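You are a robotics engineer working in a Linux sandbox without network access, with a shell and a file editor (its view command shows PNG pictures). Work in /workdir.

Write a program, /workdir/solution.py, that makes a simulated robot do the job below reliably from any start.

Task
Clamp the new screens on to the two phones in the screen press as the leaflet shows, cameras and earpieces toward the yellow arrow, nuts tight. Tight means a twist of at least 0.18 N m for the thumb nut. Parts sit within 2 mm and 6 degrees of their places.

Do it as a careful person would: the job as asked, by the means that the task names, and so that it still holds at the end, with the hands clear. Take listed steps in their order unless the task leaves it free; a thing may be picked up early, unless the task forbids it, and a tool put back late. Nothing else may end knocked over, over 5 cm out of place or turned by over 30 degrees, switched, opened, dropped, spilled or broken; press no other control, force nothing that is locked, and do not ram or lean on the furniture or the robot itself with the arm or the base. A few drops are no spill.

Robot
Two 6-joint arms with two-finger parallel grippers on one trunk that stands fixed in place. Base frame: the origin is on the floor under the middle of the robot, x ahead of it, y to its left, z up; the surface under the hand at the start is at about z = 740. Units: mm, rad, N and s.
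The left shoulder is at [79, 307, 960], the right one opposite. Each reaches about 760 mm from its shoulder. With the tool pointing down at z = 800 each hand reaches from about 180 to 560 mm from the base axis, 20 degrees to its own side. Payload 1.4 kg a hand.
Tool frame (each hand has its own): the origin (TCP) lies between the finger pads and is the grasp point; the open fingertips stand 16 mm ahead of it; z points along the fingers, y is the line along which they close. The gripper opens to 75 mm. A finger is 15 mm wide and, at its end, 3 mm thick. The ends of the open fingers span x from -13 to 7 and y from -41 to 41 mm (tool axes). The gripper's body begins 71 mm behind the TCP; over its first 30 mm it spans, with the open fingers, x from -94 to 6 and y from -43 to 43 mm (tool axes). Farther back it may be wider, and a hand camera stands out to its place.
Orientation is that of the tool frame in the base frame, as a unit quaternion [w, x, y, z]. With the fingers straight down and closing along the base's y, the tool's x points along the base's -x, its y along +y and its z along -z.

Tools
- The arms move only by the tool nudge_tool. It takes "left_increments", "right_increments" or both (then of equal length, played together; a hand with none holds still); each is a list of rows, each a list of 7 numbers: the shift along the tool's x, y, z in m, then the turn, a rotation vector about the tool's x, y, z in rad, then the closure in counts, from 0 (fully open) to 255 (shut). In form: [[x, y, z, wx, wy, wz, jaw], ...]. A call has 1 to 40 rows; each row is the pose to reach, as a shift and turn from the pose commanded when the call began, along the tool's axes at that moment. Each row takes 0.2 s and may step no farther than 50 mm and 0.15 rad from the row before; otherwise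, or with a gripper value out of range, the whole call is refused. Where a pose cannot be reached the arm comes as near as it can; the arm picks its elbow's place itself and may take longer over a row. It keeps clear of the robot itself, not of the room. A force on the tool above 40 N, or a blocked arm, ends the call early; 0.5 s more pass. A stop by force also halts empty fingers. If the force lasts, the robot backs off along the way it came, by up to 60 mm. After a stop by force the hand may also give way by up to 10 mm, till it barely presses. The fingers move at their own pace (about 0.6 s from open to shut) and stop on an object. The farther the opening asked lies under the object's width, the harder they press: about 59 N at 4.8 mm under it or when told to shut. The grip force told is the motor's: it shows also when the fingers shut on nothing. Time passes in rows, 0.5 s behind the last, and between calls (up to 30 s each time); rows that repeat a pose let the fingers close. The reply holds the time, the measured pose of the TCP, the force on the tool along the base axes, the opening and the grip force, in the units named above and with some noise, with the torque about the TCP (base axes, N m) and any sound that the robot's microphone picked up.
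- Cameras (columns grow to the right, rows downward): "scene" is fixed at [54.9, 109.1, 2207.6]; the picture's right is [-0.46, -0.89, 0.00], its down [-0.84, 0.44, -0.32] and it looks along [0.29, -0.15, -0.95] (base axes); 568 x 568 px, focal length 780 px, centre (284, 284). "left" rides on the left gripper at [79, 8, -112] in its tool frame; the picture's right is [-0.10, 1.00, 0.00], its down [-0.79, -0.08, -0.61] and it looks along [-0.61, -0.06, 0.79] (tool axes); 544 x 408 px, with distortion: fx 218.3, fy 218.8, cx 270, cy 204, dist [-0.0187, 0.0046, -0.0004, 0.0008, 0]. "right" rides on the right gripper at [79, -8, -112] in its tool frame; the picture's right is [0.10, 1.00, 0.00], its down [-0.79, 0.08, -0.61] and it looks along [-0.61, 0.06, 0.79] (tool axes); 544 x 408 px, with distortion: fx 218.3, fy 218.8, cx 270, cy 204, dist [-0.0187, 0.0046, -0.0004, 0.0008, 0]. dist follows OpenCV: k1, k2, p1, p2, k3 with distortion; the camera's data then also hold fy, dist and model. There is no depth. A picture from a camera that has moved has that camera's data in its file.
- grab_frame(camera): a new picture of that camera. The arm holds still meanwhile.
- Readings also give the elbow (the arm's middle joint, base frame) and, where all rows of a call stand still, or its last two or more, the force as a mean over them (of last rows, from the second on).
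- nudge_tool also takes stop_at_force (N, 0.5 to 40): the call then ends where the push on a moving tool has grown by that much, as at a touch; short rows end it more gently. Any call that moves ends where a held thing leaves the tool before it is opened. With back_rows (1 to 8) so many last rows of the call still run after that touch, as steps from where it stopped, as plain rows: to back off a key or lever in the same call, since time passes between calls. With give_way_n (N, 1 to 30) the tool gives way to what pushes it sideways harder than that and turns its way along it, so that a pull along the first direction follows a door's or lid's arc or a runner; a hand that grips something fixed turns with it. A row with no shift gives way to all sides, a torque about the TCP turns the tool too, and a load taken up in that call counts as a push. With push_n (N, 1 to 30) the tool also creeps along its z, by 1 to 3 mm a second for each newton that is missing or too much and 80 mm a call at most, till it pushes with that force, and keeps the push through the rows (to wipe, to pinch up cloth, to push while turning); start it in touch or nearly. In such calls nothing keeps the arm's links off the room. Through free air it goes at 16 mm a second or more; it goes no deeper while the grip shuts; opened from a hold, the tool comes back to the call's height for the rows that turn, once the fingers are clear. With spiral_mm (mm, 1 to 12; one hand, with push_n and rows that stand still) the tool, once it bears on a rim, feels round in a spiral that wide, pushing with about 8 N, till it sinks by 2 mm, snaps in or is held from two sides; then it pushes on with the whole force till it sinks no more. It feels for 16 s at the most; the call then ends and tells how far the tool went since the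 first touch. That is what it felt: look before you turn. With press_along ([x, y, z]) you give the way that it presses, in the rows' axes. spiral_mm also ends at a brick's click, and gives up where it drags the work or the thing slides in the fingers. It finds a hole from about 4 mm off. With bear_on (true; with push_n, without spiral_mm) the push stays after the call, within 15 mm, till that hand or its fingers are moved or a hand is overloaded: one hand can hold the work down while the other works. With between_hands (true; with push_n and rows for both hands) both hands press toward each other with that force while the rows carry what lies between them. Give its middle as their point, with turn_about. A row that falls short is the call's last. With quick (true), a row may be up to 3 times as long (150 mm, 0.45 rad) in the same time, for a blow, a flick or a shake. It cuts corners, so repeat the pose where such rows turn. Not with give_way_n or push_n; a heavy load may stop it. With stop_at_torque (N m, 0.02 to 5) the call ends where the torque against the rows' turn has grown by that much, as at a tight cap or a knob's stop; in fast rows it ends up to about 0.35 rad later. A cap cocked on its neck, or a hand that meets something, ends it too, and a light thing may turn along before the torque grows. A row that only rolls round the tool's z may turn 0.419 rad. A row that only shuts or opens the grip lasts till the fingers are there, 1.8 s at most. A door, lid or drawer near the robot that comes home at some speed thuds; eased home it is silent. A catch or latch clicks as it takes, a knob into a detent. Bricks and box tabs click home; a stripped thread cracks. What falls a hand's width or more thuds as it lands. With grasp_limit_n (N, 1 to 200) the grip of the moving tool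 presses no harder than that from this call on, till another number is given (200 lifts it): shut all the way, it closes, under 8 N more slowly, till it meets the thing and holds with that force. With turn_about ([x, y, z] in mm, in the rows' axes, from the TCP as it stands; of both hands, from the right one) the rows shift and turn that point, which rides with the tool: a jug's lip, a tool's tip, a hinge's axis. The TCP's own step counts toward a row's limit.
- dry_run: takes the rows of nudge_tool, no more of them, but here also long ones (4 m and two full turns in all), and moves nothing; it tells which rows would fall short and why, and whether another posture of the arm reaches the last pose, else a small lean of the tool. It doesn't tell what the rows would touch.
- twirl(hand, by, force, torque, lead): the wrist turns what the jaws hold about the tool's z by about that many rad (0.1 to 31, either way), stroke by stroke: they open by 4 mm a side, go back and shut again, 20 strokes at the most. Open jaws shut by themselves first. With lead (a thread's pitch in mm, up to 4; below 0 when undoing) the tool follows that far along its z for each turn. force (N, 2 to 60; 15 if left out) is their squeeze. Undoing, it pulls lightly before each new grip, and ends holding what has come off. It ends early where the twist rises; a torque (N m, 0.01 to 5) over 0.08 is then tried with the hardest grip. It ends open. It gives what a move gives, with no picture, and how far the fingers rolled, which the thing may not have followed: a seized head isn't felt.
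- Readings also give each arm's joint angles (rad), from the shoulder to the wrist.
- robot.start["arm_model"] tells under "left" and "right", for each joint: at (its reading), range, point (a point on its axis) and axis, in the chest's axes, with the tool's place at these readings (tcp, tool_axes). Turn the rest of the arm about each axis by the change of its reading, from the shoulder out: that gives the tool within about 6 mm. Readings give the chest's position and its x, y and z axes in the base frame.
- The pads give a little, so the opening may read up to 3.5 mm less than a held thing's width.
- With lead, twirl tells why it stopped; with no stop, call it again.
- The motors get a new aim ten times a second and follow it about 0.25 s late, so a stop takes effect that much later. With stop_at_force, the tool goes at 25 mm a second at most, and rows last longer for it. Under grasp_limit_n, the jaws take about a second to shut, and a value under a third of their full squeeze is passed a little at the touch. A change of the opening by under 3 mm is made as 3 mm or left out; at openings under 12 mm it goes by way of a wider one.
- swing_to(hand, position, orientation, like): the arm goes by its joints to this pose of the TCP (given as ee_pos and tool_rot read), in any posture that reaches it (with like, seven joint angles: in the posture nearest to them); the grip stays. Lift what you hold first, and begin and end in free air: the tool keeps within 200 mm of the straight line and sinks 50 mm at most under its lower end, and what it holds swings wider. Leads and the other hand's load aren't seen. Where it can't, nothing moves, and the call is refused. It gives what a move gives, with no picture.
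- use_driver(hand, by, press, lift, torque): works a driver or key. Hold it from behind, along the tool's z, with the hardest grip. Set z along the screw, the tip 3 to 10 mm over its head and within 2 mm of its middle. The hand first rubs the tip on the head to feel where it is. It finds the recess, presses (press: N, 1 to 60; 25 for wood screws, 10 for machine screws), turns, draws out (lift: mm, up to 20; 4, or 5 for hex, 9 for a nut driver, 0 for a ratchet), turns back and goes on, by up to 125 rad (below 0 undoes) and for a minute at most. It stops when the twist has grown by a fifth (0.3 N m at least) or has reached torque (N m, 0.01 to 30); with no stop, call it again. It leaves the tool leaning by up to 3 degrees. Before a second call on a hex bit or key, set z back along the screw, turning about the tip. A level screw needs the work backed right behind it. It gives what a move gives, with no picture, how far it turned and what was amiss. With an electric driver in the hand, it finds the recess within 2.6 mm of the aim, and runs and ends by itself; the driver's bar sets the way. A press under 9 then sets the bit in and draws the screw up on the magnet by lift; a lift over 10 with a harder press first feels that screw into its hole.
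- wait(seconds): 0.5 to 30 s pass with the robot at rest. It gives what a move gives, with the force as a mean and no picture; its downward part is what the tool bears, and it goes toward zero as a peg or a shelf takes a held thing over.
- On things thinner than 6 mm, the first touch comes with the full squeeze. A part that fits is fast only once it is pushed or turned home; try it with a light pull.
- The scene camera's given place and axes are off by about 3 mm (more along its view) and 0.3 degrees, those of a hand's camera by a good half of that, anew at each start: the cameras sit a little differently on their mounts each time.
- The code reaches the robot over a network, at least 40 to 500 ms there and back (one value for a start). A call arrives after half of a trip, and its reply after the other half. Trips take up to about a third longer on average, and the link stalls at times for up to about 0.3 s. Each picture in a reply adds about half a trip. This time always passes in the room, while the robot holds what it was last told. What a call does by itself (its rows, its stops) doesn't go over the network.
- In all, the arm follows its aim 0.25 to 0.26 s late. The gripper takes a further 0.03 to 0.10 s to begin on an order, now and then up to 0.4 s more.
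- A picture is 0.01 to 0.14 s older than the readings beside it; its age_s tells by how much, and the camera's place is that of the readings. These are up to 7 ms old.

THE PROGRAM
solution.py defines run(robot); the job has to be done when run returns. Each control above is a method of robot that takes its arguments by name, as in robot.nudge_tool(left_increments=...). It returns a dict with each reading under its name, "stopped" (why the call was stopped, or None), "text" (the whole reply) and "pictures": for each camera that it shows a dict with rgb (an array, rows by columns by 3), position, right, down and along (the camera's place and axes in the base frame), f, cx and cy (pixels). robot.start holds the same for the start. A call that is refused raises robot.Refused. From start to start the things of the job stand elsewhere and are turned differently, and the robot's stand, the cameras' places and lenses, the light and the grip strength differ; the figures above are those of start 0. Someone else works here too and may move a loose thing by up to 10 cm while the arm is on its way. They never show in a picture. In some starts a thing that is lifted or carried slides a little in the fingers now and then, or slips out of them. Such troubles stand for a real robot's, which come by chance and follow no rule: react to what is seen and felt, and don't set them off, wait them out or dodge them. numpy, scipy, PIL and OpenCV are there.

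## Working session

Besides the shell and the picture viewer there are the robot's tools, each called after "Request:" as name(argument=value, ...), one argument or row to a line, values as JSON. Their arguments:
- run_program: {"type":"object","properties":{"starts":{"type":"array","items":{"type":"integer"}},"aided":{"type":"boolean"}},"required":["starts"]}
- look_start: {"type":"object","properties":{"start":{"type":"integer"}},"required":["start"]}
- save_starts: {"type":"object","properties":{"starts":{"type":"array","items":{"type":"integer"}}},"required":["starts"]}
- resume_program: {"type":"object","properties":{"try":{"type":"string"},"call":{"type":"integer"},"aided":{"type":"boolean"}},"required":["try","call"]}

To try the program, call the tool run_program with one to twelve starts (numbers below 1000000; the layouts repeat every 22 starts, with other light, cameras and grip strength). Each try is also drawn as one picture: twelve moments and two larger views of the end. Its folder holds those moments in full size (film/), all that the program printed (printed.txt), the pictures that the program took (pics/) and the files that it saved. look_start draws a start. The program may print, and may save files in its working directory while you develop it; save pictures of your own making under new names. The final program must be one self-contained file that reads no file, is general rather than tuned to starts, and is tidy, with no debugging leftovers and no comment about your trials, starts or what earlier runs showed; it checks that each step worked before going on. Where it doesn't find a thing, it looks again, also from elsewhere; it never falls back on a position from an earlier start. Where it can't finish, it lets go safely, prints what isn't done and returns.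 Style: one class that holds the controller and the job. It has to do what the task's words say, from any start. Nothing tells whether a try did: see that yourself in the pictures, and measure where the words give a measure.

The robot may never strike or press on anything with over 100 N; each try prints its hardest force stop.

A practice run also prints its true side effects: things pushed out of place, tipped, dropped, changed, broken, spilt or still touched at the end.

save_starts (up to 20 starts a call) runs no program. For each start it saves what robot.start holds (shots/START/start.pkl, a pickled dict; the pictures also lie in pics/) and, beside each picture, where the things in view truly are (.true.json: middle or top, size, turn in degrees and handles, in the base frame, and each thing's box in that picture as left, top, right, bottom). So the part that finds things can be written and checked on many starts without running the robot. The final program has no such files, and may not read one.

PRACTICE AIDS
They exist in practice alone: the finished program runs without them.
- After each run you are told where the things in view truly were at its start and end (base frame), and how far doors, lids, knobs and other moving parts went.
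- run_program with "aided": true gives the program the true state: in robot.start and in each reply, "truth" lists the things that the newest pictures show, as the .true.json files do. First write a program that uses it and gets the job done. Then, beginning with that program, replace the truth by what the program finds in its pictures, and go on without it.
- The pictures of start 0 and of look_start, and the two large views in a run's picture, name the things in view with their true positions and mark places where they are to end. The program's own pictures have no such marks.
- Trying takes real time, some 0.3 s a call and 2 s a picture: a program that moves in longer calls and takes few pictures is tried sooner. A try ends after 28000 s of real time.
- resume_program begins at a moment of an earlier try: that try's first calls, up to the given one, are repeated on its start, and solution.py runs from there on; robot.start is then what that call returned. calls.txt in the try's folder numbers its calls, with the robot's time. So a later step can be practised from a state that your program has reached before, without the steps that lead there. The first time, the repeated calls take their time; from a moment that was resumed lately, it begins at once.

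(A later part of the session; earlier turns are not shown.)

```bash
cd /workdir && cat src/b_map.py src/c_see.py
```

```text
class ScreenPressJob:
    """Finds the parts, drives both arms and stacks the two bays of the press."""

    ARM_ERROR = spread(1.5, 1.5, 1.5, 0.3, 0.3, 0.3)
    FRICTION = np.array([4, 14, 5, 7, 8, 7]) * 1e-3
    SIDESTEP = np.array([9, 0, 0, 0, -22, 20]) * 1e-3
    STIFFNESS = np.array([80, 80, 80, 10, 10, 10]) * 1e3
    JOINT_LOW = np.array([-1.5, -1.4, STRAIGHT + 0.3, -1.46, -1.46, -1.98])
    JOINT_HIGH = np.array([1.5, 1.9, 1.41, 1.46, 1.46, 1.98])
    CRUISE = 85.0
    TIP_HEIGHT = {"mould": 1.5, "phone": -0.5, "screen": -0.3, "pad": 1.3, "bar": 2.0, "nut": 5.0}
    SQUEEZE = {"mould": 40, "phone": 18, "screen": 10, "pad": 12, "bar": 45, "nut": 25}
    NUT_SQUEEZE, NUT_TORQUE = 42, 0.38
    MOST_LEAN = {"mould": 35, "phone": 40, "screen": 40, "pad": 40, "bar": 35, "nut": 35}

    def __init__(self, robot):
        self.robot, self.reply = robot, robot.start
        self.nodes, self.cov = [], np.zeros((0, 0))
        self.table = self.add_node(None, frame((0, 0, 740)), spread(0, 0, 7, 0.1, 0.1, 0))
        self.arms = [self.add_arm("right", -1), self.add_arm("left", 1)]
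        self.things, self.spots = [], []
        self.press = self.add_thing("press", press_shape())
        self.phones = [self.add_thing("phone", phone_shape(c), c, RISER) for c in ("blue", "red")]
        self.moulds = [self.add_thing("mould", mould_shape(c), c) for c in ("blue", "red")]
        self.pads = [self.add_thing("pad", pad_shape()) for _ in range(2)]
        self.screens = [self.add_thing("screen", screen_shape(c), c, RISER) for c in ("white", "black")][::-1]
        self.bars = [self.add_thing("bar", bar_shape()) for _ in range(2)]
        self.nuts = [self.add_thing("nut", nut_shape()) for _ in range(4)]

    # The map: a tree of frames whose errors share one covariance.

    def add_states(self, sigmas):
        first = len(self.cov)
        self.cov = np.pad(self.cov, (0, len(sigmas)))
        self.cov[first:, first:] = np.diag(np.square(sigmas))
        return slice(first, len(self.cov))

    def add_node(self, parent, local, sigmas, arm=None):
        node = SimpleNamespace(number=len(self.nodes), parent=parent, local=local, arm=arm,
                               states=self.add_states(sigmas))
        self.nodes.append(node)
        return node

    def add_arm(self, name, side):
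        arm = SimpleNamespace(name=name, side=side, shoulder=np.array([60, 300 * side, 960.0]),
                              errors=np.zeros(12), sag=np.zeros(6), gains=None, held=None, jaw=0,
                              anchored=False, parked=False, surveyed=False)
        arm.states = self.add_states(np.array([1.5, 2.5, 3, 3, 3, 3, 0, 0.7, 1.5, 3, 3, 3]) * DEG)
        arm.command = self.read_pose(arm)
        arm.joints = inverse(arm.shoulder, arm.command)
        arm.mounts = [inv(self.read_pose(arm)) @ self.camera_pose(self.reply["pictures"][name])]
        arm.tool = self.add_node(None, np.eye(4), self.ARM_ERROR, arm)
        arm.camera = self.add_node(arm.tool, arm.mounts[0], spread(1.8, 1.8, 2.5, 0.15, 0.15, 0.15))
        return arm

    def add_thing(self, kind, pieces, colour="", rest=0.0):
        thing = self.add_node(self.table, np.eye(4), np.zeros(6))
        vars(thing).update(kind=kind, name=f"{colour} {kind}".strip(), pieces=pieces, rest=rest, found=False,
                           size=np.r_[2 * pieces[0].outline.max(0), pieces[0].top], stances=[], done=False, tight=False)
        self.things.append(thing)
        return thing

    def read_pose(self, arm):
        w, x, y, z = self.reply[f"{arm.name}_tool_rot"]
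        return frame(self.reply[f"{arm.name}_ee_pos"], Rotation.from_quat([x, y, z, w]).as_rotvec())

    def opening(self, arm):
        return self.reply[f"{arm.name}_gripper_width"]

    @staticmethod
    def camera_pose(picture):
        axes = np.array([picture["right"], picture["down"], picture["along"]]).T
        return frame(picture["position"], Rotation.from_matrix(axes).as_rotvec())

    @staticmethod
    def error_terms(arm, joints):
        """How an arm's offsets and its give under its own weight add to its joint angles."""
        pose, motions = forward(arm.shoulder, joints)
        centre = apply(pose, (-44, 0, -130))
        drop = -(motions[2] + np.cross(motions[3:].T, centre)[:, 2]) / 300
        return np.c_[np.eye(6), np.diag(drop - [0, 1, 1, 0, 0, 0])]

    def locate(self, node):
        """A frame's pose in the base frame, and how each state moves it."""
        if node.parent is not None:
            base, jacobian = self.locate(node.parent)
        else:
            base, jacobian = np.eye(4), np.zeros((6, len(self.cov)))
        if node.arm is not None:
            arm = node.arm
            terms = self.error_terms(arm, arm.joints)
            base, motions = forward(arm.shoulder, arm.joints + terms @ arm.errors)
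            jacobian[:, arm.states] = motions @ terms
        pose = base @ node.local
        jacobian[:, node.states] += adjoint(pose)
        return pose, jacobian

    def pose(self, node):
        return self.locate(node)[0]

    def relate(self, node, other):
        """The node's pose in the other's frame, and how each state moves it in its own axes."""
        (pose, jacobian), (base, base_jacobian) = self.locate(node), self.locate(other)
        return inv(base) @ pose, adjoint(inv(pose)) @ (jacobian - base_jacobian)

    def attach(self, node, parent):
        change = np.eye(len(self.cov))
        node.local, change[node.states] = self.relate(node, parent)
        node.parent, self.cov = parent, change @ self.cov @ change.T

    def loosen(self, node, sigmas, keep=1.0):
        self.cov[node.states] *= keep
        self.cov[:, node.states] *= keep
        self.cov[node.states, node.states] += np.diag(np.square(sigmas))

    def fuse(self, node, other, information, pull):
        """Takes in a measurement of the node's pose in the other's frame, in information form."""
        before, jacobian = self.relate(node, other)
        link = self.cov @ jacobian.T
        prior = jacobian @ link
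        gain = link @ inv(np.eye(6) + information @ prior)
        goal = before @ unpack(jacobian @ gain @ pull)
        for _ in range(2):
            step = link @ solve(prior + 1e-12 * np.eye(6), pack(inv(self.relate(node, other)[0]) @ goal))
            for each in self.nodes:
                each.local = each.local @ unpack(step[each.states])
            for arm in self.arms:
                arm.errors = arm.errors + step[arm.states]
        self.cov = self.cov - gain @ information @ link.T
        self.cov = (self.cov + self.cov.T) / 2

    def note_joints(self, arm, joints):
        """Takes in new joint readings; the unexplained part of the arm's error fades as it moves."""
        keep = 0.93 * np.exp(-norm(joints - arm.joints) / 0.1)
        arm.joints = joints
        arm.tool.local = unpack(keep * pack(arm.tool.local))
        self.loosen(arm.tool, self.ARM_ERROR * np.sqrt(1 - keep**2), keep)

    # Seeing.

    def take_view(self, arm):
        picture = self.robot.grab_frame(camera=arm.name)["pictures"][arm.name]
        camera = self.camera_pose(picture)
        if len(arm.mounts) < 30:
            arm.mounts.append(inv(self.read_pose(arm)) @ camera)
        self.note_joints(arm, inverse(arm.shoulder, camera @ inv(np.mean(arm.mounts, 0))))
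        rgb = np.asarray(picture["rgb"], np.float32)
        if arm.gains is None:
            red, blue = rgb[..., 0] / (rgb[..., 1] + 1), rgb[..., 2] / (rgb[..., 1] + 1)
            wood = rgb[(red > 1.17) & (red < 1.75) & (blue > 0.4) & (blue < 0.8) & (rgb[..., 1] > 45)]
            arm.gains = WOOD / np.median(wood, 0) if len(wood) > 2000 else None
        if arm.gains is not None:
            rgb = rgb * arm.gains.astype(np.float32)
        smooth = cv2.GaussianBlur(rgb, (0, 0), 0.6)
        logs = np.log(smooth + 6)
        tints = np.dstack([logs[..., 0] - logs[..., 1], logs[..., 2] - logs[..., 1], np.log(smooth.mean(2) + 2) / 4])
        return SimpleNamespace(arm=arm, picture=picture, light=(rgb / 255) ** 2.2, tints=tints,
                               free=self.free_pixels(arm, picture), fits={})

    def free_pixels(self, arm, picture):
        """Marks the pixels that the gripper does not cover."""
        tool = inv(arm.camera.local)
        free = np.zeros(picture["rgb"].shape[:2], np.uint8)
        free[1:-1, 1:-1] = 1
        for side in (1, -1):
            finger = (FINGER + (0, self.opening(arm) / 2, 0)) * (1, side, 1)
            fill(free, hull(project(picture, apply(tool, finger))), 0)
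        a, b = project(picture, apply(tool, RACK))
        a, b = 3 * a - 2 * b, 3 * b - 2 * a
        fill(free, np.array([a, b, b + (0, 999), a + (0, 999)]), 0)
        return cv2.erode(free, np.ones((7, 7), np.uint8))

    def draw_labels(self, view):
        """Paints the known pieces from the lowest up; gives their numbers as a picture, and the pieces."""
        camera = inv(self.pose(view.arm.camera))
        poses = [(thing, self.pose(thing)) for thing in self.things if thing.found]
        order = sorted(((thing, piece, pose) for thing, pose in poses for piece in thing.pieces),
                       key=lambda entry: entry[2][2, 3] + entry[1].top)
        labels = np.zeros(view.free.shape, np.uint8)
        for number, (_, piece, pose) in enumerate(order, 1):
            top = np.r_[piece.points, np.c_[piece.outline, np.full(len(piece.outline), piece.top)]]
            points = apply(camera @ pose, np.r_[top, top - (0, 0, piece.top - piece.bottom)])
            points = points[points[:, 2] > 15]
            if len(points) > 2:
                fill(labels, hull(project(view.picture, points)), number)
        return labels, order

    @staticmethod
    def trace(view, pose, points, along):
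        """Pixels of edge points, and the outward direction at each."""
        pixels = project(view.picture, apply(pose, points))
        tangent = project(view.picture, apply(pose, points + 0.05 * along)) - pixels
        return pixels, tangent[:, ::-1] * (-1, 1) / (norm(tangent, axis=1, keepdims=True) + 1e-12)

    def visible_edges(self, view, thing, drawing):
        """The edge points of a thing that should show, and their share of its outline."""
        labels, order = drawing
        pose = self.relate(thing, view.arm.camera)[0]
        colours = np.array([""] + [piece.colour or "" for _, piece, _ in order])
        foreign = np.array([False] + [owner is not thing for owner, _, _ in order])
        bevelled, afloat = thing.kind in ("press", "screen"), thing is view.arm.held or thing.kind == "nut"
        rows, shown = [], []
        for number, (owner, piece, _) in enumerate(order, 1):
            if owner is not thing or piece.colour is None:
                continue
            under = piece.points - (0, 0, piece.top - piece.bottom)
            pixels, out = self.trace(view, pose, piece.points, piece.along)
            lower = project(view.picture, apply(pose, under))
            wall = ((lower - pixels) * out).sum(1)
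            for points, at, is_top in ((piece.points, pixels, True), (under, lower, False)):
                inner, outer = (sample(labels, at + step * out, cv2.INTER_NEAREST) for step in (-1.5, 2))
                free = (sample(view.free, at, cv2.INTER_NEAREST) > 0) & (apply(pose, points)[:, 2] > 25)
                blends = (colours[outer] == piece.colour) & (outer != number) & (not piece.hole)
                crease = (wall > 2.2) & is_top
                seen = free & (inner <= number) & (outer <= number) & (crease | ~blends)
                if is_top:
                    shown += list(free & ~(foreign[inner] & (inner > number)))
                    noise = np.where(crease, 2.5 if bevelled else 1.2, 1 + 2 * np.maximum(wall - 0.2, 0))
                else:
                    seen &= (wall > 2.2) & (piece is thing.pieces[0] and afloat and not bevelled)
                    noise = np.full(len(wall), 1.5)
                noise, beyond = noise * piece.noise, np.where(crease, 1, 0 if piece.hole else -1)
                trust = np.where(crease | (not is_top), 0.3, 1) / noise
                bounds = np.tile(limits(piece.colour), (len(wall), 1, 1))
                rows.append([values[seen] for values in (points, piece.along, noise, trust, beyond, bounds)])
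        names = ("points", "along", "noise", "trust", "beyond", "bounds")
        edges = SimpleNamespace(**{name: np.concatenate(values) for name, values in zip(names, zip(*rows))})
        rays = inv(pose)[:3, 3] - edges.points
        edges.sheen = 0.1 + 0.7 * (1 - np.abs(rays[:, 2:]) / norm(rays, axis=1, keepdims=True)) ** 2
        return edges, np.mean(shown)

    @staticmethod
    def edge_score(edges, light_in, light_out, like_in, like_out):
        """How well pairs of pixels on either side of a line suit each edge point; colours pale at low angles."""
        beyond = edges.beyond[:, None]
        outside = np.where(beyond > 0, 0.3 + 0.7 * like_out, np.where(beyond < 0, 1 - 0.55 * like_out, 0.8))
        return contrast(light_in, light_out) * (edges.sheen + (1 - edges.sheen) * like_in) * outside

    def best_shift(self, view, edges, pose, reach):
        """Slides the whole outline over the picture; gives the edge points where it suits best."""
        pixels, out = self.trace(view, pose, edges.points, edges.along)
        steps = np.arange(-(reach // 2), reach // 2 + 1) * 2.0
        shifts = np.stack(np.meshgrid(steps, steps), -1).reshape(-1, 2)
        few = slice(None, None, 1 + len(pixels) // 90)
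        some = select(edges, few)
        sides = [(pixels + step * out)[few, None] + shifts for step in (-1.7, 1.7)]
        score = self.edge_score(some, *[sample(view.light, at) for at in sides],
                                *[belongs(sample(view.tints, at), some.bounds[:, None]) for at in sides])
        score = np.where(sample(view.free, sides[0], cv2.INTER_NEAREST) > 0, score, 0.2)
        best = shifts[np.argmax(score.mean(0) * (1 - 0.1 * (norm(shifts, axis=1) / reach) ** 2))]
        return pixels + best, out, np.ones(len(pixels), bool)

    def match_edges(self, view, edges, pose, reach):
        """Seeks each edge point's edge along its normal, to a fraction of a pixel."""
        pixels, out = self.trace(view, pose, edges.points, edges.along)
        steps = np.arange(-reach - 2, reach + 2.1, 0.5)
        line = pixels[:, None] + steps[:, None] * out[:, None]
        light = sample(view.light, line, cv2.INTER_CUBIC)
        like = belongs(sample(view.tints, line), edges.bounds[:, None])
        slope = norm(light[:, 4:] + light[:, 3:-1] - light[:, 1:-3] - light[:, :-4], axis=2)
        before, here, after = slope[:, 1:-3], slope[:, 2:-2], slope[:, 3:-1]
        score = self.edge_score(edges, light[:, 1:-7], light[:, 7:-1], like[:, 1:-7], like[:, 7:-1])
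        score *= (here >= before) & (here >= after) & (here >= slope[:, :-4]) & (here >= slope[:, 4:])
        at = np.arange(len(pixels)), np.argmax(score * np.exp(-0.7 * (steps[4:-4] / reach) ** 2), 1)
        bend = np.minimum(before[at] - 2 * here[at] + after[at], -1e-9)
        offset = steps[4:-4][at[1]] + np.clip(0.25 * (before[at] - after[at]) / bend, -0.3, 0.3)
        found = pixels + offset[:, None] * out
        return found, out, (score[at] > 0.15) & (sample(view.free, found, cv2.INTER_NEAREST) > 0)

    def fit(self, view, edges, start, prior):
        """Fits a pose to the edges. A seventh unknown lets all edges seem a little swollen."""
        def misses(pose, found, out):
            points = apply(pose, edges.points)
            ray = points[:, :2] / points[:, 2:]
            push = np.c_[out, -(out * ray).sum(1)] * view.picture["f"] / points[:, 2:] @ pose[:3, :3]
            return (((found - project(view.picture, points)) * out).sum(1),
                    np.c_[push, np.cross(edges.points, push), np.ones(len(push))])

        slopes = misses(start, *self.trace(view, start, edges.points, edges.along))[1][:, :6]
        doubt = np.sqrt(np.median(((slopes @ prior) * slopes).sum(1)))
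        stiffness = np.diag(np.full(7, 1 / 0.15**2))
        stiffness[:6, :6] = inv(prior)
        state = np.zeros(7)
        for reach in (None, 7, 4, 2.5, 1.5, 1.5) if doubt > 1.3 else (3, 2, 1.5, 1.5):
            pose = start @ unpack(state[:6])
            found, out, good = (self.match_edges(view, edges, pose, reach) if reach
                                else self.best_shift(view, edges, pose, np.clip(2.5 * doubt, 6, 30)))
            scale = (reach or 12) / 4 * edges.noise
            for _ in range(3):
                miss, slopes = misses(start @ unpack(state[:6]), found, out)
                miss -= state[6]
                weights = good / (scale**2 + miss**2) / (1 + len(miss) / 100)
                information = slopes.T @ (slopes * weights[:, None])
                pull = slopes.T @ (weights * miss) + information @ state
                state = solve(information + stiffness, pull)
        good &= np.abs(miss) < edges.noise * np.clip(start[2, 3] / 300, 0.75, 1)
        swell = information[:6, 6] / (information[6, 6] + stiffness[6, 6])
        return SimpleNamespace(information=information[:6, :6] - np.outer(swell, information[6, :6]),
                               pull=pull[:6] - swell * pull[6], step=state[:6],
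                               quality=np.average(good, weights=edges.trust))

    def measure(self, view, thing, drawing, slack):
        """Fits a thing where the map has it, and with more slack if that suits the picture better."""
        edges, share = self.visible_edges(view, thing, drawing)
        if len(edges.points) < 15 or share < 0.15:
            return None
        start, jacobian = self.relate(thing, view.arm.camera)
        tight = jacobian @ self.cov @ jacobian.T
        loose = tight + np.diag(np.square(slack))
        fit = self.fit(view, edges, start, tight + np.diag(np.square(slack / 6)))
        if fit.quality < 0.9 and slack.any():
            other = self.fit(view, edges, start, loose)
            fit = other if other.quality > fit.quality + 0.08 else fit
        gains = [fit.pull @ cov @ solve(np.eye(6) + fit.information @ cov, fit.pull) for cov in (loose, tight)]
        fit.share, fit.moved, fit.strain = share, gains[0] - gains[1] > 20, fit.step @ solve(loose, fit.step)
        return fit

    def track(self, view, first=()):
        """Refits the known things that are in view, the given ones and the nearest ones first."""
        drawing = self.draw_labels(view)
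        eye = self.pose(view.arm.tool)[:3, 3]
        others = sorted((thing for thing in self.things if thing.found and thing not in first),
                        key=lambda thing: norm(self.pose(thing)[:3, 3] - eye) - thing.size[:2].sum())
        for thing in [*first, *others]:
            if len(view.fits) >= len(first) + 5:
                break
            slack = spread(3, 0.6, 2, 2, 5, 1.5) if thing is view.arm.held else spread(4, 4, 0.3, 0.2, 0.2, 3)
            fit = self.measure(view, thing, drawing, slack)
            if fit is None or fit.quality < 0.55 or fit.strain > 45 or (fit.moved and fit.share < 0.4):
                continue
            self.loosen(thing, slack if fit.moved else slack / 40)
            self.fuse(thing, view.arm.camera, fit.information, fit.pull)
            view.fits[thing.number] = fit
            if norm(fit.step[:3]) > 1:
                drawing = self.draw_labels(view)

    def fit_fingers(self, view):
        """Measures where the camera sits on the hand from the outline of the open fingers."""
        arm, points, along = view.arm, [], []
        for side, (a, b, count) in itertools.product((1, -1), FINGER_LINES):
            a, b = (FINGER[[a, b]] + (0, self.opening(arm) / 2, 0)) * (1, side, 1)
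            points += [a + (b - a) * share for share in np.linspace(0.1, 0.9, count)]
            along += [side * (a - b) / norm(a - b)] * count
        ones = np.ones(len(points))
        edges = SimpleNamespace(points=np.array(points), along=np.array(along), noise=1.5 * ones, trust=ones,
                                beyond=-ones, sheen=0.1 * ones[:, None], bounds=limits("black") * ones[:, None, None])
        whole = SimpleNamespace(**{**vars(view), "free": np.ones_like(view.free)})
        start, jacobian = self.relate(arm.tool, arm.camera)
        fit = self.fit(whole, edges, start, jacobian @ self.cov @ jacobian.T + np.diag([1, 1, 1, 0, 0, 0]))
        if fit.quality > 0.6:
            self.fuse(arm.tool, arm.camera, fit.information, fit.pull)
            view.free = self.free_pixels(arm, view.picture)
        return fit

    def candidates(self, view, thing, rest):
        """Poses on the table at which the thing's colours, seen from above, suit the picture."""
        cell, half = 3.0, int(norm(thing.size[:2]) / 6) + 5
        ground = np.stack(np.meshgrid(np.arange(100, 820, cell), np.arange(-720, 600, cell), rest + thing.size[2]), -1)
        ground = ground[:, :, 0]
        points = apply(self.relate(self.table, view.arm.camera)[0], ground)
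        pixels = project(view.picture, points)
        seen = (sample(view.free, pixels, cv2.INTER_NEAREST) > 0) & (points[..., 2] > 25)
        seen &= norm(points, axis=2) < 560
        if not seen.any():
            return []
        window = np.ix_(seen.any(1), seen.any(0))
        ground, seen, tints = ground[window], seen[window], sample(view.tints, pixels[window])
        colours = sorted({piece.colour for piece in thing.pieces} - {None, "slate", "cream"})
        maps = [np.where(seen, belongs(tints, limits(colour)), 0.3).astype(np.float32) for colour in colours]
        yaws = np.arange(0, {"nut": 1, "press": 360, "phone": 360}.get(thing.kind, 180), 6) * DEG
        scores = np.zeros((len(yaws), *seen.shape), np.float32)
        for score, yaw in zip(scores, yaws):
            plan = np.zeros((2 * half + 1,) * 2, np.uint8)
            for piece in thing.pieces:
                if piece.colour in colours:
                    fill(plan, piece.outline @ spin(yaw)[:2, :2].T / cell + half, colours.index(piece.colour) + 1)
            areas = [(plan == number + 1).astype(np.float32) for number in range(len(colours))]
            rings = [cv2.dilate(area, np.ones((5, 5))) - area for area in areas]
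            suits = [cv2.filter2D(like, -1, area / max(area.sum(), 1) - ring / max(ring.sum(), 1))
                     for area, ring, like in zip(areas, rings, maps)]
            weights = np.sqrt([area.sum() for area in areas])
            score += np.minimum(np.average(suits, 0, weights), suits[weights.argmax()] + 0.05)
        best, poses = scores.max(0) * (ground[..., 0] > PLATFORM[1, 0] + 12), []
        while len(poses) < 6 and best.max() > 0.35:
            at = np.unravel_index(best.argmax(), best.shape)
            poses.append(frame((*ground[at][:2], rest), (0, 0, yaws[scores[:, at[0], at[1]].argmax()])))
            best[norm(ground - ground[at], axis=2) < 0.8 * thing.size[1]] = 0
        return poses + [pose @ spin(np.pi) for pose in poses if thing.name == "white screen"]

    def taken(self, pose, others):
        """Whether a pose on the table lies within one of these things."""
        point = (self.pose(self.table) @ pose)[:3, 3]
        return any((np.abs(apply(inv(self.pose(other)), point)[:2]) < other.size[:2] / 2 + 3).all() for other in others)

    def search(self, view, thing, fallen):
        """Seeks a thing anywhere in a view, and puts it on the map if its outline fits.
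        One that has fallen may lie on top of others, and aslant."""
        def suppose(pose):
            thing.parent, thing.local, thing.found = self.table, pose, True
            self.loosen(thing, spread(6, 6, 6, 8, 6, 4) if fallen else spread(6, 6, 0.3, 0.2, 0.2, 4), keep=0)

        others = [other for other in self.things if other.found and (other.kind == thing.kind or not fallen)]
        rests = (0, 12, 24, 36) if fallen else (thing.rest,)
        poses = [pose for rest in rests for pose in self.candidates(view, thing, rest) if not self.taken(pose, others)]
        trials = []
        for pose in poses:
            suppose(pose)
            fit = self.measure(view, thing, self.draw_labels(view), np.zeros(6))
            if fit is not None and fit.share > 0.72 and fit.quality > 0.66 and fit.strain < 30:
                trials.append((fit, pose))
            self.debug("candidate", thing, pose, fit)
        thing.found = False
        if trials:
            fit, pose = max(trials, key=lambda trial: trial[0].quality)
            suppose(pose)
            self.loosen(thing, spread(150, 150, 0, 0, 0, 40))
            self.fuse(thing, view.arm.camera, fit.information, fit.pull)
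            view.fits[thing.number] = fit
        return thing.found

    def debug(self, *a):
        pass
```

```bash
cd /workdir && cat src/d_move.py src/f_nut.py
```

```text
    # Moving. A step that goes wrong raises RuntimeError, and the part is tried again.

    def aim(self, arm, pose):
        """The joint readings at which the tool truly has this pose."""
        joints = true = inverse(arm.shoulder, pose @ inv(arm.tool.local))
        for _ in range(2):
            joints = true - self.error_terms(arm, joints) @ arm.errors
        return joints

    def leeway(self, arm, pose):
        """How far the joints stay from their limits at this pose; below zero it is out of reach."""
        true = inverse(arm.shoulder, pose)
        if true[2] - STRAIGHT < 0.3:
            return -1.0
        joints = true - self.error_terms(arm, true) @ arm.errors
        return min(true[2] - STRAIGHT - 0.3, (joints - self.JOINT_LOW).min(), (self.JOINT_HIGH - joints).min())

    def within_reach(self, arm, pose):
        """The pose with the fingers tipped outward just as far as the arm needs."""
        swing = inverse(arm.shoulder, pose)[0]
        outward = frame(turn=np.array([np.sin(swing), -np.cos(swing), 0]) * DEG)
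        tipped = pose
        for _ in range(30):
            if self.leeway(arm, tipped) >= 0:
                return tipped
            tipped = frame(pose[:3, 3]) @ outward @ frame(-pose[:3, 3]) @ tipped
        return pose

    def anchor(self, arm):
        """Makes the commanded pose known, since all other moves are relative to it."""
        pose = forward(arm.shoulder, np.clip(arm.joints + arm.sag, self.JOINT_LOW, self.JOINT_HIGH))[0]
        x, y, z, w = Rotation.from_matrix(pose[:3, :3]).as_quat()
        self.reply = self.robot.swing_to(hand=arm.name, position=pose[:3, 3].tolist(), orientation=[w, x, y, z])
        arm.command, arm.anchored = pose, True
        self.note_joints(arm, inverse(arm.shoulder, self.read_pose(arm)))

    def send(self, arm, poses, **options):
        """Commands the tool through these poses, one a row."""
        for first in range(0, len(poses), 40):
            batch = poses[first:first + 40]
            steps = [pack(inv(arm.command) @ pose) / (1000, 1000, 1000, 1, 1, 1) for pose in batch]
            rows = [[*step.tolist(), arm.jaw] for step in steps]
            self.reply = self.robot.nudge_tool(**{f"{arm.name}_increments": rows}, **options)
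            self.note_joints(arm, inverse(arm.shoulder, self.read_pose(arm)))
            arm.command = batch[-1]
            if self.reply["stopped"] or "out of reach" in self.reply["text"]:
                arm.command, arm.anchored = forward(arm.shoulder, arm.joints + arm.sag)[0], False
                if "stop_at_torque" in options and "torque" in (self.reply["stopped"] or ""):
                    return
                raise RuntimeError(self.reply["stopped"] or f"the {arm.name} arm fell short")

    def lever(self, arm, joints):
        """How each joint moves the tool's origin and turns the tool, along the base axes."""
        pose, motions = forward(arm.shoulder, joints)
        return adjoint(frame(-pose[:3, 3])) @ motions

    def drive(self, arm, path, pushes=(0, 0, 0), **options):
        """Runs through joint readings, leading each joint by its friction and by what it takes
        for the tool to exert the pushes (one force, or one a row)."""
        commands = [inverse(arm.shoulder, arm.command)]
        way = np.clip((commands[0] - arm.joints - arm.sag) / self.FRICTION, -1, 1)
        goals = np.array(path) + arm.sag + np.array(pushes) @ self.lever(arm, path[-1])[:3] / self.STIFFNESS
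        for goal, step in zip(goals, np.diff([arm.joints, *path], axis=0)):
            way = np.clip(way + step / 0.002, -1, 1)
            commands.append(goal + way * self.FRICTION)
        poses = []
        for before, after in zip(commands, commands[1:]):
            step = pack(inv(forward(arm.shoulder, before)[0]) @ forward(arm.shoulder, after)[0])
            count = int(max(norm(step[:3]) / 47, norm(step[3:]) / 0.14)) + 1
            poses += [forward(arm.shoulder, joints)[0] for joints in np.linspace(before, after, count + 1)[1:]]
        self.send(arm, poses + poses[-1:], **options)
        if arm.held is not None and not self.grips(arm, arm.held):
            raise RuntimeError(f"the {arm.held.name} slipped out")

    def glide(self, arm, pose, pitch=10.0, pushes=(0, 0, 0)):
        """Takes the tool along a straight line, by about pitch mm a row."""
        start = self.pose(arm.tool)
        step = pack(inv(start) @ pose)
        shares = eased(max(norm(step[:3]) / pitch, norm(step[3:]) / 0.06) + 1)
        self.drive(arm, [self.aim(arm, blend(start, pose, share)) for share in shares], pushes)

    def land(self, arm, pose):
        """Comes down on a pose slowly, and always from the same side, so that friction and play act alike."""
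        height = self.pose(arm.tool)[2, 3] - pose[2, 3]
        heights = [*np.arange(height - 6, 14, -8), 11, *np.linspace(11, 0, 9)]
        path = [self.aim(arm, raised(pose, height)) + self.SIDESTEP * np.clip(height / 7 - 0.55, 0, 1) for height in heights]
        self.drive(arm, path)
        arm.sag = np.clip(arm.sag + 0.35 * np.clip(path[-1] - arm.joints, -0.015, 0.015), -0.02, 0.02)

    @staticmethod
    def finger_points(opening):
        finger = FINGER_POINTS + (0, opening / 2, 0)
        return np.r_[finger, finger * (1, -1, 1)]

    def headroom(self, arm, pose):
        """How far the hand may sink from this pose on a way across. A load is carried low, so that it can't fall far."""
        points = apply(pose, np.vstack([self.finger_points(self.opening(arm)), BODY_POINTS]))
        if arm.held is None:
            return apply(inv(self.pose(self.table)), points)[:, 2].min() - self.CRUISE
        half = arm.held.size * (0.5, 0.5, 0)
        points = np.r_[points, apply(pose @ arm.held.local, lattice(-half, half, 12))]
        room = apply(inv(self.pose(self.table)), points)[:, 2].min() - RISER
        for other in self.things:
            local = apply(inv(self.pose(other)), points)
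            for piece in other.pieces if other.found and other is not arm.held else ():
                near = box_distance(local[:, :2], piece.outline.min(0), piece.outline.max(0)) < 12
                room = min(room, np.min(local[near, 2] - piece.top, initial=room))
        return room - 12

    def lifted(self, arm, pose):
        """A pose over this one at which the hand and its load clear everything on the table."""
        for _ in range(2):
            pose = self.within_reach(arm, raised(pose, max(-self.headroom(arm, pose), 0)))
        return pose

    def climb(self, arm, pose):
        """Poses that lead straight up from this one to that height."""
        height = self.lifted(arm, pose)[2, 3] - pose[2, 3]
        return [self.within_reach(arm, raised(pose, height * share)) for share in [0, *eased(height / 11 + 0.5)]]

    def follow(self, arm, poses):
        self.drive(arm, np.clip([self.aim(arm, pose) for pose in poses], self.JOINT_LOW - 0.03, self.JOINT_HIGH + 0.03))

    def rise(self, arm):
        self.follow(arm, self.climb(arm, self.pose(arm.tool)))

    def travel(self, arm, pose):
        """Goes up, across and down to a pose."""
        if not arm.anchored:
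            self.rise(arm)
            self.anchor(arm)
        up, down = self.climb(arm, self.pose(arm.tool)), self.climb(arm, pose)[::-1]
        first, last = inverse(arm.shoulder, up[-1]), inverse(arm.shoulder, down[0])
        shares = eased(np.abs(last - first).max() / (0.07 if arm.held is None else 0.035) + 1)
        across = [up[-1]] + [self.lifted(arm, forward(arm.shoulder, first + share * (last - first))[0]) for share in shares]
        places = np.array([pose[:3, 3] for pose in across])
        ramp = (places[:, 2] - np.maximum(norm(places[:, None, :2] - places[:, :2], axis=2) - 8, 0)).max(1)
        across = [self.within_reach(arm, raised(pose, height - pose[2, 3])) for pose, height in zip(across, ramp)]
        self.follow(arm, up[1:] + across + down)

    def park(self, arm):
        if not arm.parked:
            self.travel(arm, hand_pose((250, 420 * arm.side, 960), 0.5 * arm.side))
            arm.parked = True

    def use(self, arm):
        """Gets the other arm out of this one's way."""
        for other in self.arms:
            if other is not arm:
                self.park(other)
        arm.parked = False

    def set_jaws(self, arm, opening, **options):
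        arm.jaw = int(round(255 * (1 - min(opening, 75) / 75)))
        self.send(arm, [arm.command] * 2, **options)

    def grips(self, arm, thing):
        return -5 < self.opening(arm) - thing.size[1] < 2

    def look(self, arm, *things):
        view = self.take_view(arm)
        self.track(view, things)
        return view

    def servo(self, arm, node, goal, tolerance, observe, rounds=18):
        """Lands and looks, again and again, till a frame on the hand is at goal()."""
        for number in range(rounds):
            self.land(arm, goal() @ self.relate(arm.tool, node)[0])
            observe()
            error = pack(inv(goal()) @ self.pose(node))
            self.trace_servo(node, error, tolerance)
            if np.abs(error / tolerance).max() < 1 + max(number - 5, 0) / 12:
                return
        raise RuntimeError(f"the {arm.name} hand did not settle")

    def trace_servo(self, *a):
        pass

    # Running the nuts down.

    def nut_grip(self, nut, yaw, lean):
        """The tool's pose around a nut on its post."""
        return self.pose(self.press) @ frame(nut.local[:3, 3] + (0, 0, 1)) @ self.grip_pose(nut, yaw, lean)

    def plan_strokes(self, nut):
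        """The arm and lean that turn a nut farthest in one stroke, and the yaws at which that begins and ends."""
        best = SimpleNamespace(merit=-np.inf)
        for arm, lean in itertools.product(self.arms, np.arange(0, 46, 5) * DEG):
            away = self.pose(nut)[:3, 3] - arm.shoulder
            yaws = np.arctan2(away[1], away[0]) - heading(self.pose(self.press)) + np.arange(105, -106, -5) * DEG
            costs = [self.stance_cost(arm, nut, self.pose(nut), inv(self.pose(nut)) @ self.nut_grip(nut, yaw, lean), 10)
                     for yaw in yaws]
            for usable, run in itertools.groupby(zip(costs, yaws), lambda pair: pair[0] < 7):
                run = [yaw for _, yaw in run]
                merit = run[0] - run[-1] - 2.5 * lean
                if usable and len(run) > 8 and merit > best.merit:
                    best = SimpleNamespace(merit=merit, arm=arm, lean=lean, first=run[0], last=run[-1])
        if best.merit == -np.inf:
            raise RuntimeError("neither arm can turn the nut")
        return best

    def swivel(self, nut, plan, yaw, pitch=0.13, **options):
        """Turns the hand about a nut's post to this yaw, and gives the angle by which it went clockwise."""
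        def present():
            across = self.relate(plan.arm.tool, self.press)[0][:2, 1]
            middle = (plan.first + plan.last) / 2
            return middle + np.angle(complex(across[1], -across[0]) * np.exp(-1j * middle))

        before = present()
        yaws = np.linspace(before, yaw, int(abs(yaw - before) / pitch) + 2)[1:]
        self.drive(plan.arm, [self.aim(plan.arm, self.nut_grip(nut, each, plan.lean)) for each in yaws], **options)
        return before - present()

    def nip_up(self, nut, plan, yaw):
        """Goes on from this yaw in small steps, and tells whether the nut comes to hold the full twist at rest."""
        twists = [0.0]
        for yaw in np.arange(yaw - 0.06, plan.last, -0.06):
            self.swivel(nut, plan, yaw, 0.04)
            twists.append(self.reply[f"{plan.arm.name}_moment"][2])
            self.debug("twist", twists[-1], self.opening(plan.arm), self.reply[f"{plan.arm.name}_grasp_force"])
            if twists[-1] > self.NUT_TORQUE and sum(twists[-2:]) > 1.7 * self.NUT_TORQUE:
                return True
        return False

    def run_down(self, nut, gap=None):
        """Turns a nut stroke by stroke till it is this far over its bar or, with no gap given, till it is tight."""
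        def start():
            return self.nut_grip(nut, plan.first, plan.lean)

        def observe():
            if not self.sees_press(self.look(arm, self.press, nut)):
                raise RuntimeError("the press is not where it was")

        plan = self.plan_strokes(nut)
        arm, tolerance = plan.arm, spread(3, 4, 2.5, 3, 3, 6)
        self.use(arm)
        arm.jaw = 85
        self.travel(arm, raised(start(), 25))
        for _ in range(int(75 / (plan.first - plan.last))):
            observe()
            self.debug("nut", nut.local[:3, 3] - (0, 0, BAR_TOP), "off", pack(inv(start()) @ self.pose(arm.tool))[:3])
            if np.abs(pack(inv(start()) @ self.pose(arm.tool)) / tolerance).max() > 1:
                self.servo(arm, arm.tool, start, tolerance, observe)
            to_go = (nut.local[2, 3] - BAR_TOP - (-9 if gap is None else gap)) * 2 * np.pi / PITCH
            if to_go < 1:
                return
            self.set_jaws(arm, 0, grasp_limit_n=self.NUT_SQUEEZE)
            if not self.grips(arm, nut):
                raise RuntimeError("the fingers missed the nut")
            turned = self.swivel(nut, plan, max(plan.last, plan.first - to_go), stop_at_torque=0.2)
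            nut.local[2, 3] = max(nut.local[2, 3] - turned * PITCH / (2 * np.pi), BAR_TOP)
            self.loosen(nut, spread(0.02, 0.02, 0.12, 0.1, 0.1, 0))
            self.debug("stroke", round(turned, 2), self.reply[f"{arm.name}_moment"][2], self.reply["stopped"])
            nut.tight = self.reply["stopped"] and nut.local[2, 3] < BAR_TOP + 1.5 and self.nip_up(nut, plan, plan.first - turned)
            self.set_jaws(arm, 50)
            if nut.tight:
                return
            self.swivel(nut, plan, plan.first)
        raise RuntimeError("the nut does not come tight")

    # The job.

    def sees_press(self, view):
        return any(number == self.press.number or self.nodes[number].parent is self.press for number in view.fits)

    def is_seated(self, thing, seat):
        """Whether a part sits in its place; if so, the map is told that it rests there."""
        if not thing.found:
            return False
        yaw = heading(self.relate(thing, self.press)[0])
        seat = seat @ spin({"nut": yaw, "phone": 0, "screen": 0}.get(thing.kind, np.pi * round(yaw / np.pi)))
        miss = self.misfit(thing, seat)
        on_posts = thing.kind in ("mould", "bar", "nut")
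        highest = miss[2] + np.abs(miss[[4, 3]]) @ thing.size[:2] / 2
        if norm(miss[:2]) > (3 if on_posts else 2) or abs(miss[5]) > 5 * DEG or abs(miss[2]) > 2.2 or highest > 3.5:
            return False
        self.attach(thing, self.press)
        play = 0.3 if on_posts else 99
        self.settle(thing, seat, spread(play, play, 0.2, 0.15, 0.15, play))
        return True

    def free_hands(self):
        """After a mishap: lays back what a hand still holds, and brings the open hands up."""
        for arm in self.arms:
            thing = arm.held
            if thing is not None and self.grips(arm, thing):
                self.set_down(arm, thing.home)
            elif thing is not None:
                self.lose(thing)
                arm.held = None
            elif arm.jaw == 255:
                self.set_jaws(arm, self.opening(arm) + 14)
            if not arm.parked:
                self.rise(arm)

    def persist(self, step, tries):
        """Repeats a step till it tells that it has worked."""
        mishap = None
        for _ in range(tries):
            try:
                if mishap:
                    self.free_hands()
                mishap = None
                if step() is not False:
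                    return
            except (RuntimeError, self.robot.Refused) as error:
                mishap = error
                print(f"Trying again: {error}.")
                self.debug("TROUBLE", error)
        raise RuntimeError(mishap or "a part does not stay in its place")

    @staticmethod
    def lift_over(thing, seat):
        return POST_TOP + 8 - seat[2, 3] if thing.kind in ("mould", "bar", "nut") else 20

    def advance(self, thing, seat):
        """Takes a part to its seat, or else to a better place on the way; tells whether it sits there."""
        if not thing.found and not self.survey([thing], near=thing.last_place):
            raise LookupError(f"the {thing.name} is nowhere to be seen")
        if self.is_seated(thing, seat):
            return True
        start, goal, lift = self.pose(thing), self.pose(self.press) @ seat, self.lift_over(thing, seat)
        plan = self.plan(thing, start, goal, lift)
        awkward = not plan or plan.cost > 50
        relay = awkward and self.plan(thing, start, start, rough=True) and self.plan_relay(thing, goal, lift)
        if relay:
            self.pick(thing, relay[0])
            self.set_down(relay[0].arm, relay[1])
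        elif plan:
            self.pick(thing, plan)
            self.insert(plan.arm, thing, seat @ plan.turn)
        else:
            self.drag(thing, self.plan_drag(thing))
        return self.is_seated(thing, seat)

    def install(self, things, seats):
        """Seats a set of parts, the easiest first; parts that are alike go wherever they go best."""
        costs = np.zeros((len(things), len(seats)))
        for (i, thing), (j, seat) in itertools.product(enumerate(things), enumerate(seats)):
            plan = self.plan(thing, self.pose(thing), self.pose(self.press) @ seat, self.lift_over(thing, seat))
            way = norm(self.misfit(thing, seat)[:2])
            costs[i, j] = np.inf if thing.name != things[j].name else (plan.cost if plan else 150) + way / 20
        for i, j in sorted(zip(*linear_sum_assignment(costs)), key=lambda pair: costs[pair]):
            self.persist(partial(self.advance, things[i], seats[j]), 12)
            things[i].done = True

    def assemble(self):
        self.persist(partial(self.survey, self.things), 2)
        height = PLATE_TOP
        for pair in (self.moulds, self.phones, self.screens, self.pads, self.bars):
            self.install(pair, [frame((0, y, height)) for y in (BAY_Y, -BAY_Y)])
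            height += pair[0].size[2]
        self.install(self.nuts, [frame((x, y, THREAD_TOP)) for x in (POST_X, -POST_X) for y in (BAY_Y, -BAY_Y)])
        self.clamp()

    def clamp(self):
        """A bar would tip under a single nut, so one waits just over it while the other is tightened."""
        for side in (1, -1):
            near, far = sorted((nut for nut in self.nuts if nut.local[1, 3] * side > 0), key=lambda nut: nut.local[0, 3])
            for nut, gap in ((near, 0.6), (far, None), (near, None)):
                self.persist(partial(self.run_down, nut, gap), 4)

    def run(self):
        try:
            self.assemble()
            print("Both screens are clamped on, and all four nuts are tight.")
        except (RuntimeError, LookupError) as error:
            print(f"Giving up: {error}.")
            print("Not in place:", ", ".join(thing.name for thing in self.things[1:] if not thing.done) or "nothing")
            print("Nuts that are not tight:", sum(not nut.tight for nut in self.nuts))
        for step in (self.free_hands, *[partial(self.park, arm) for arm in self.arms]):
            try:
                step()
            except (RuntimeError, self.robot.Refused) as error:
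                print(f"While clearing the hands: {error}.")
```

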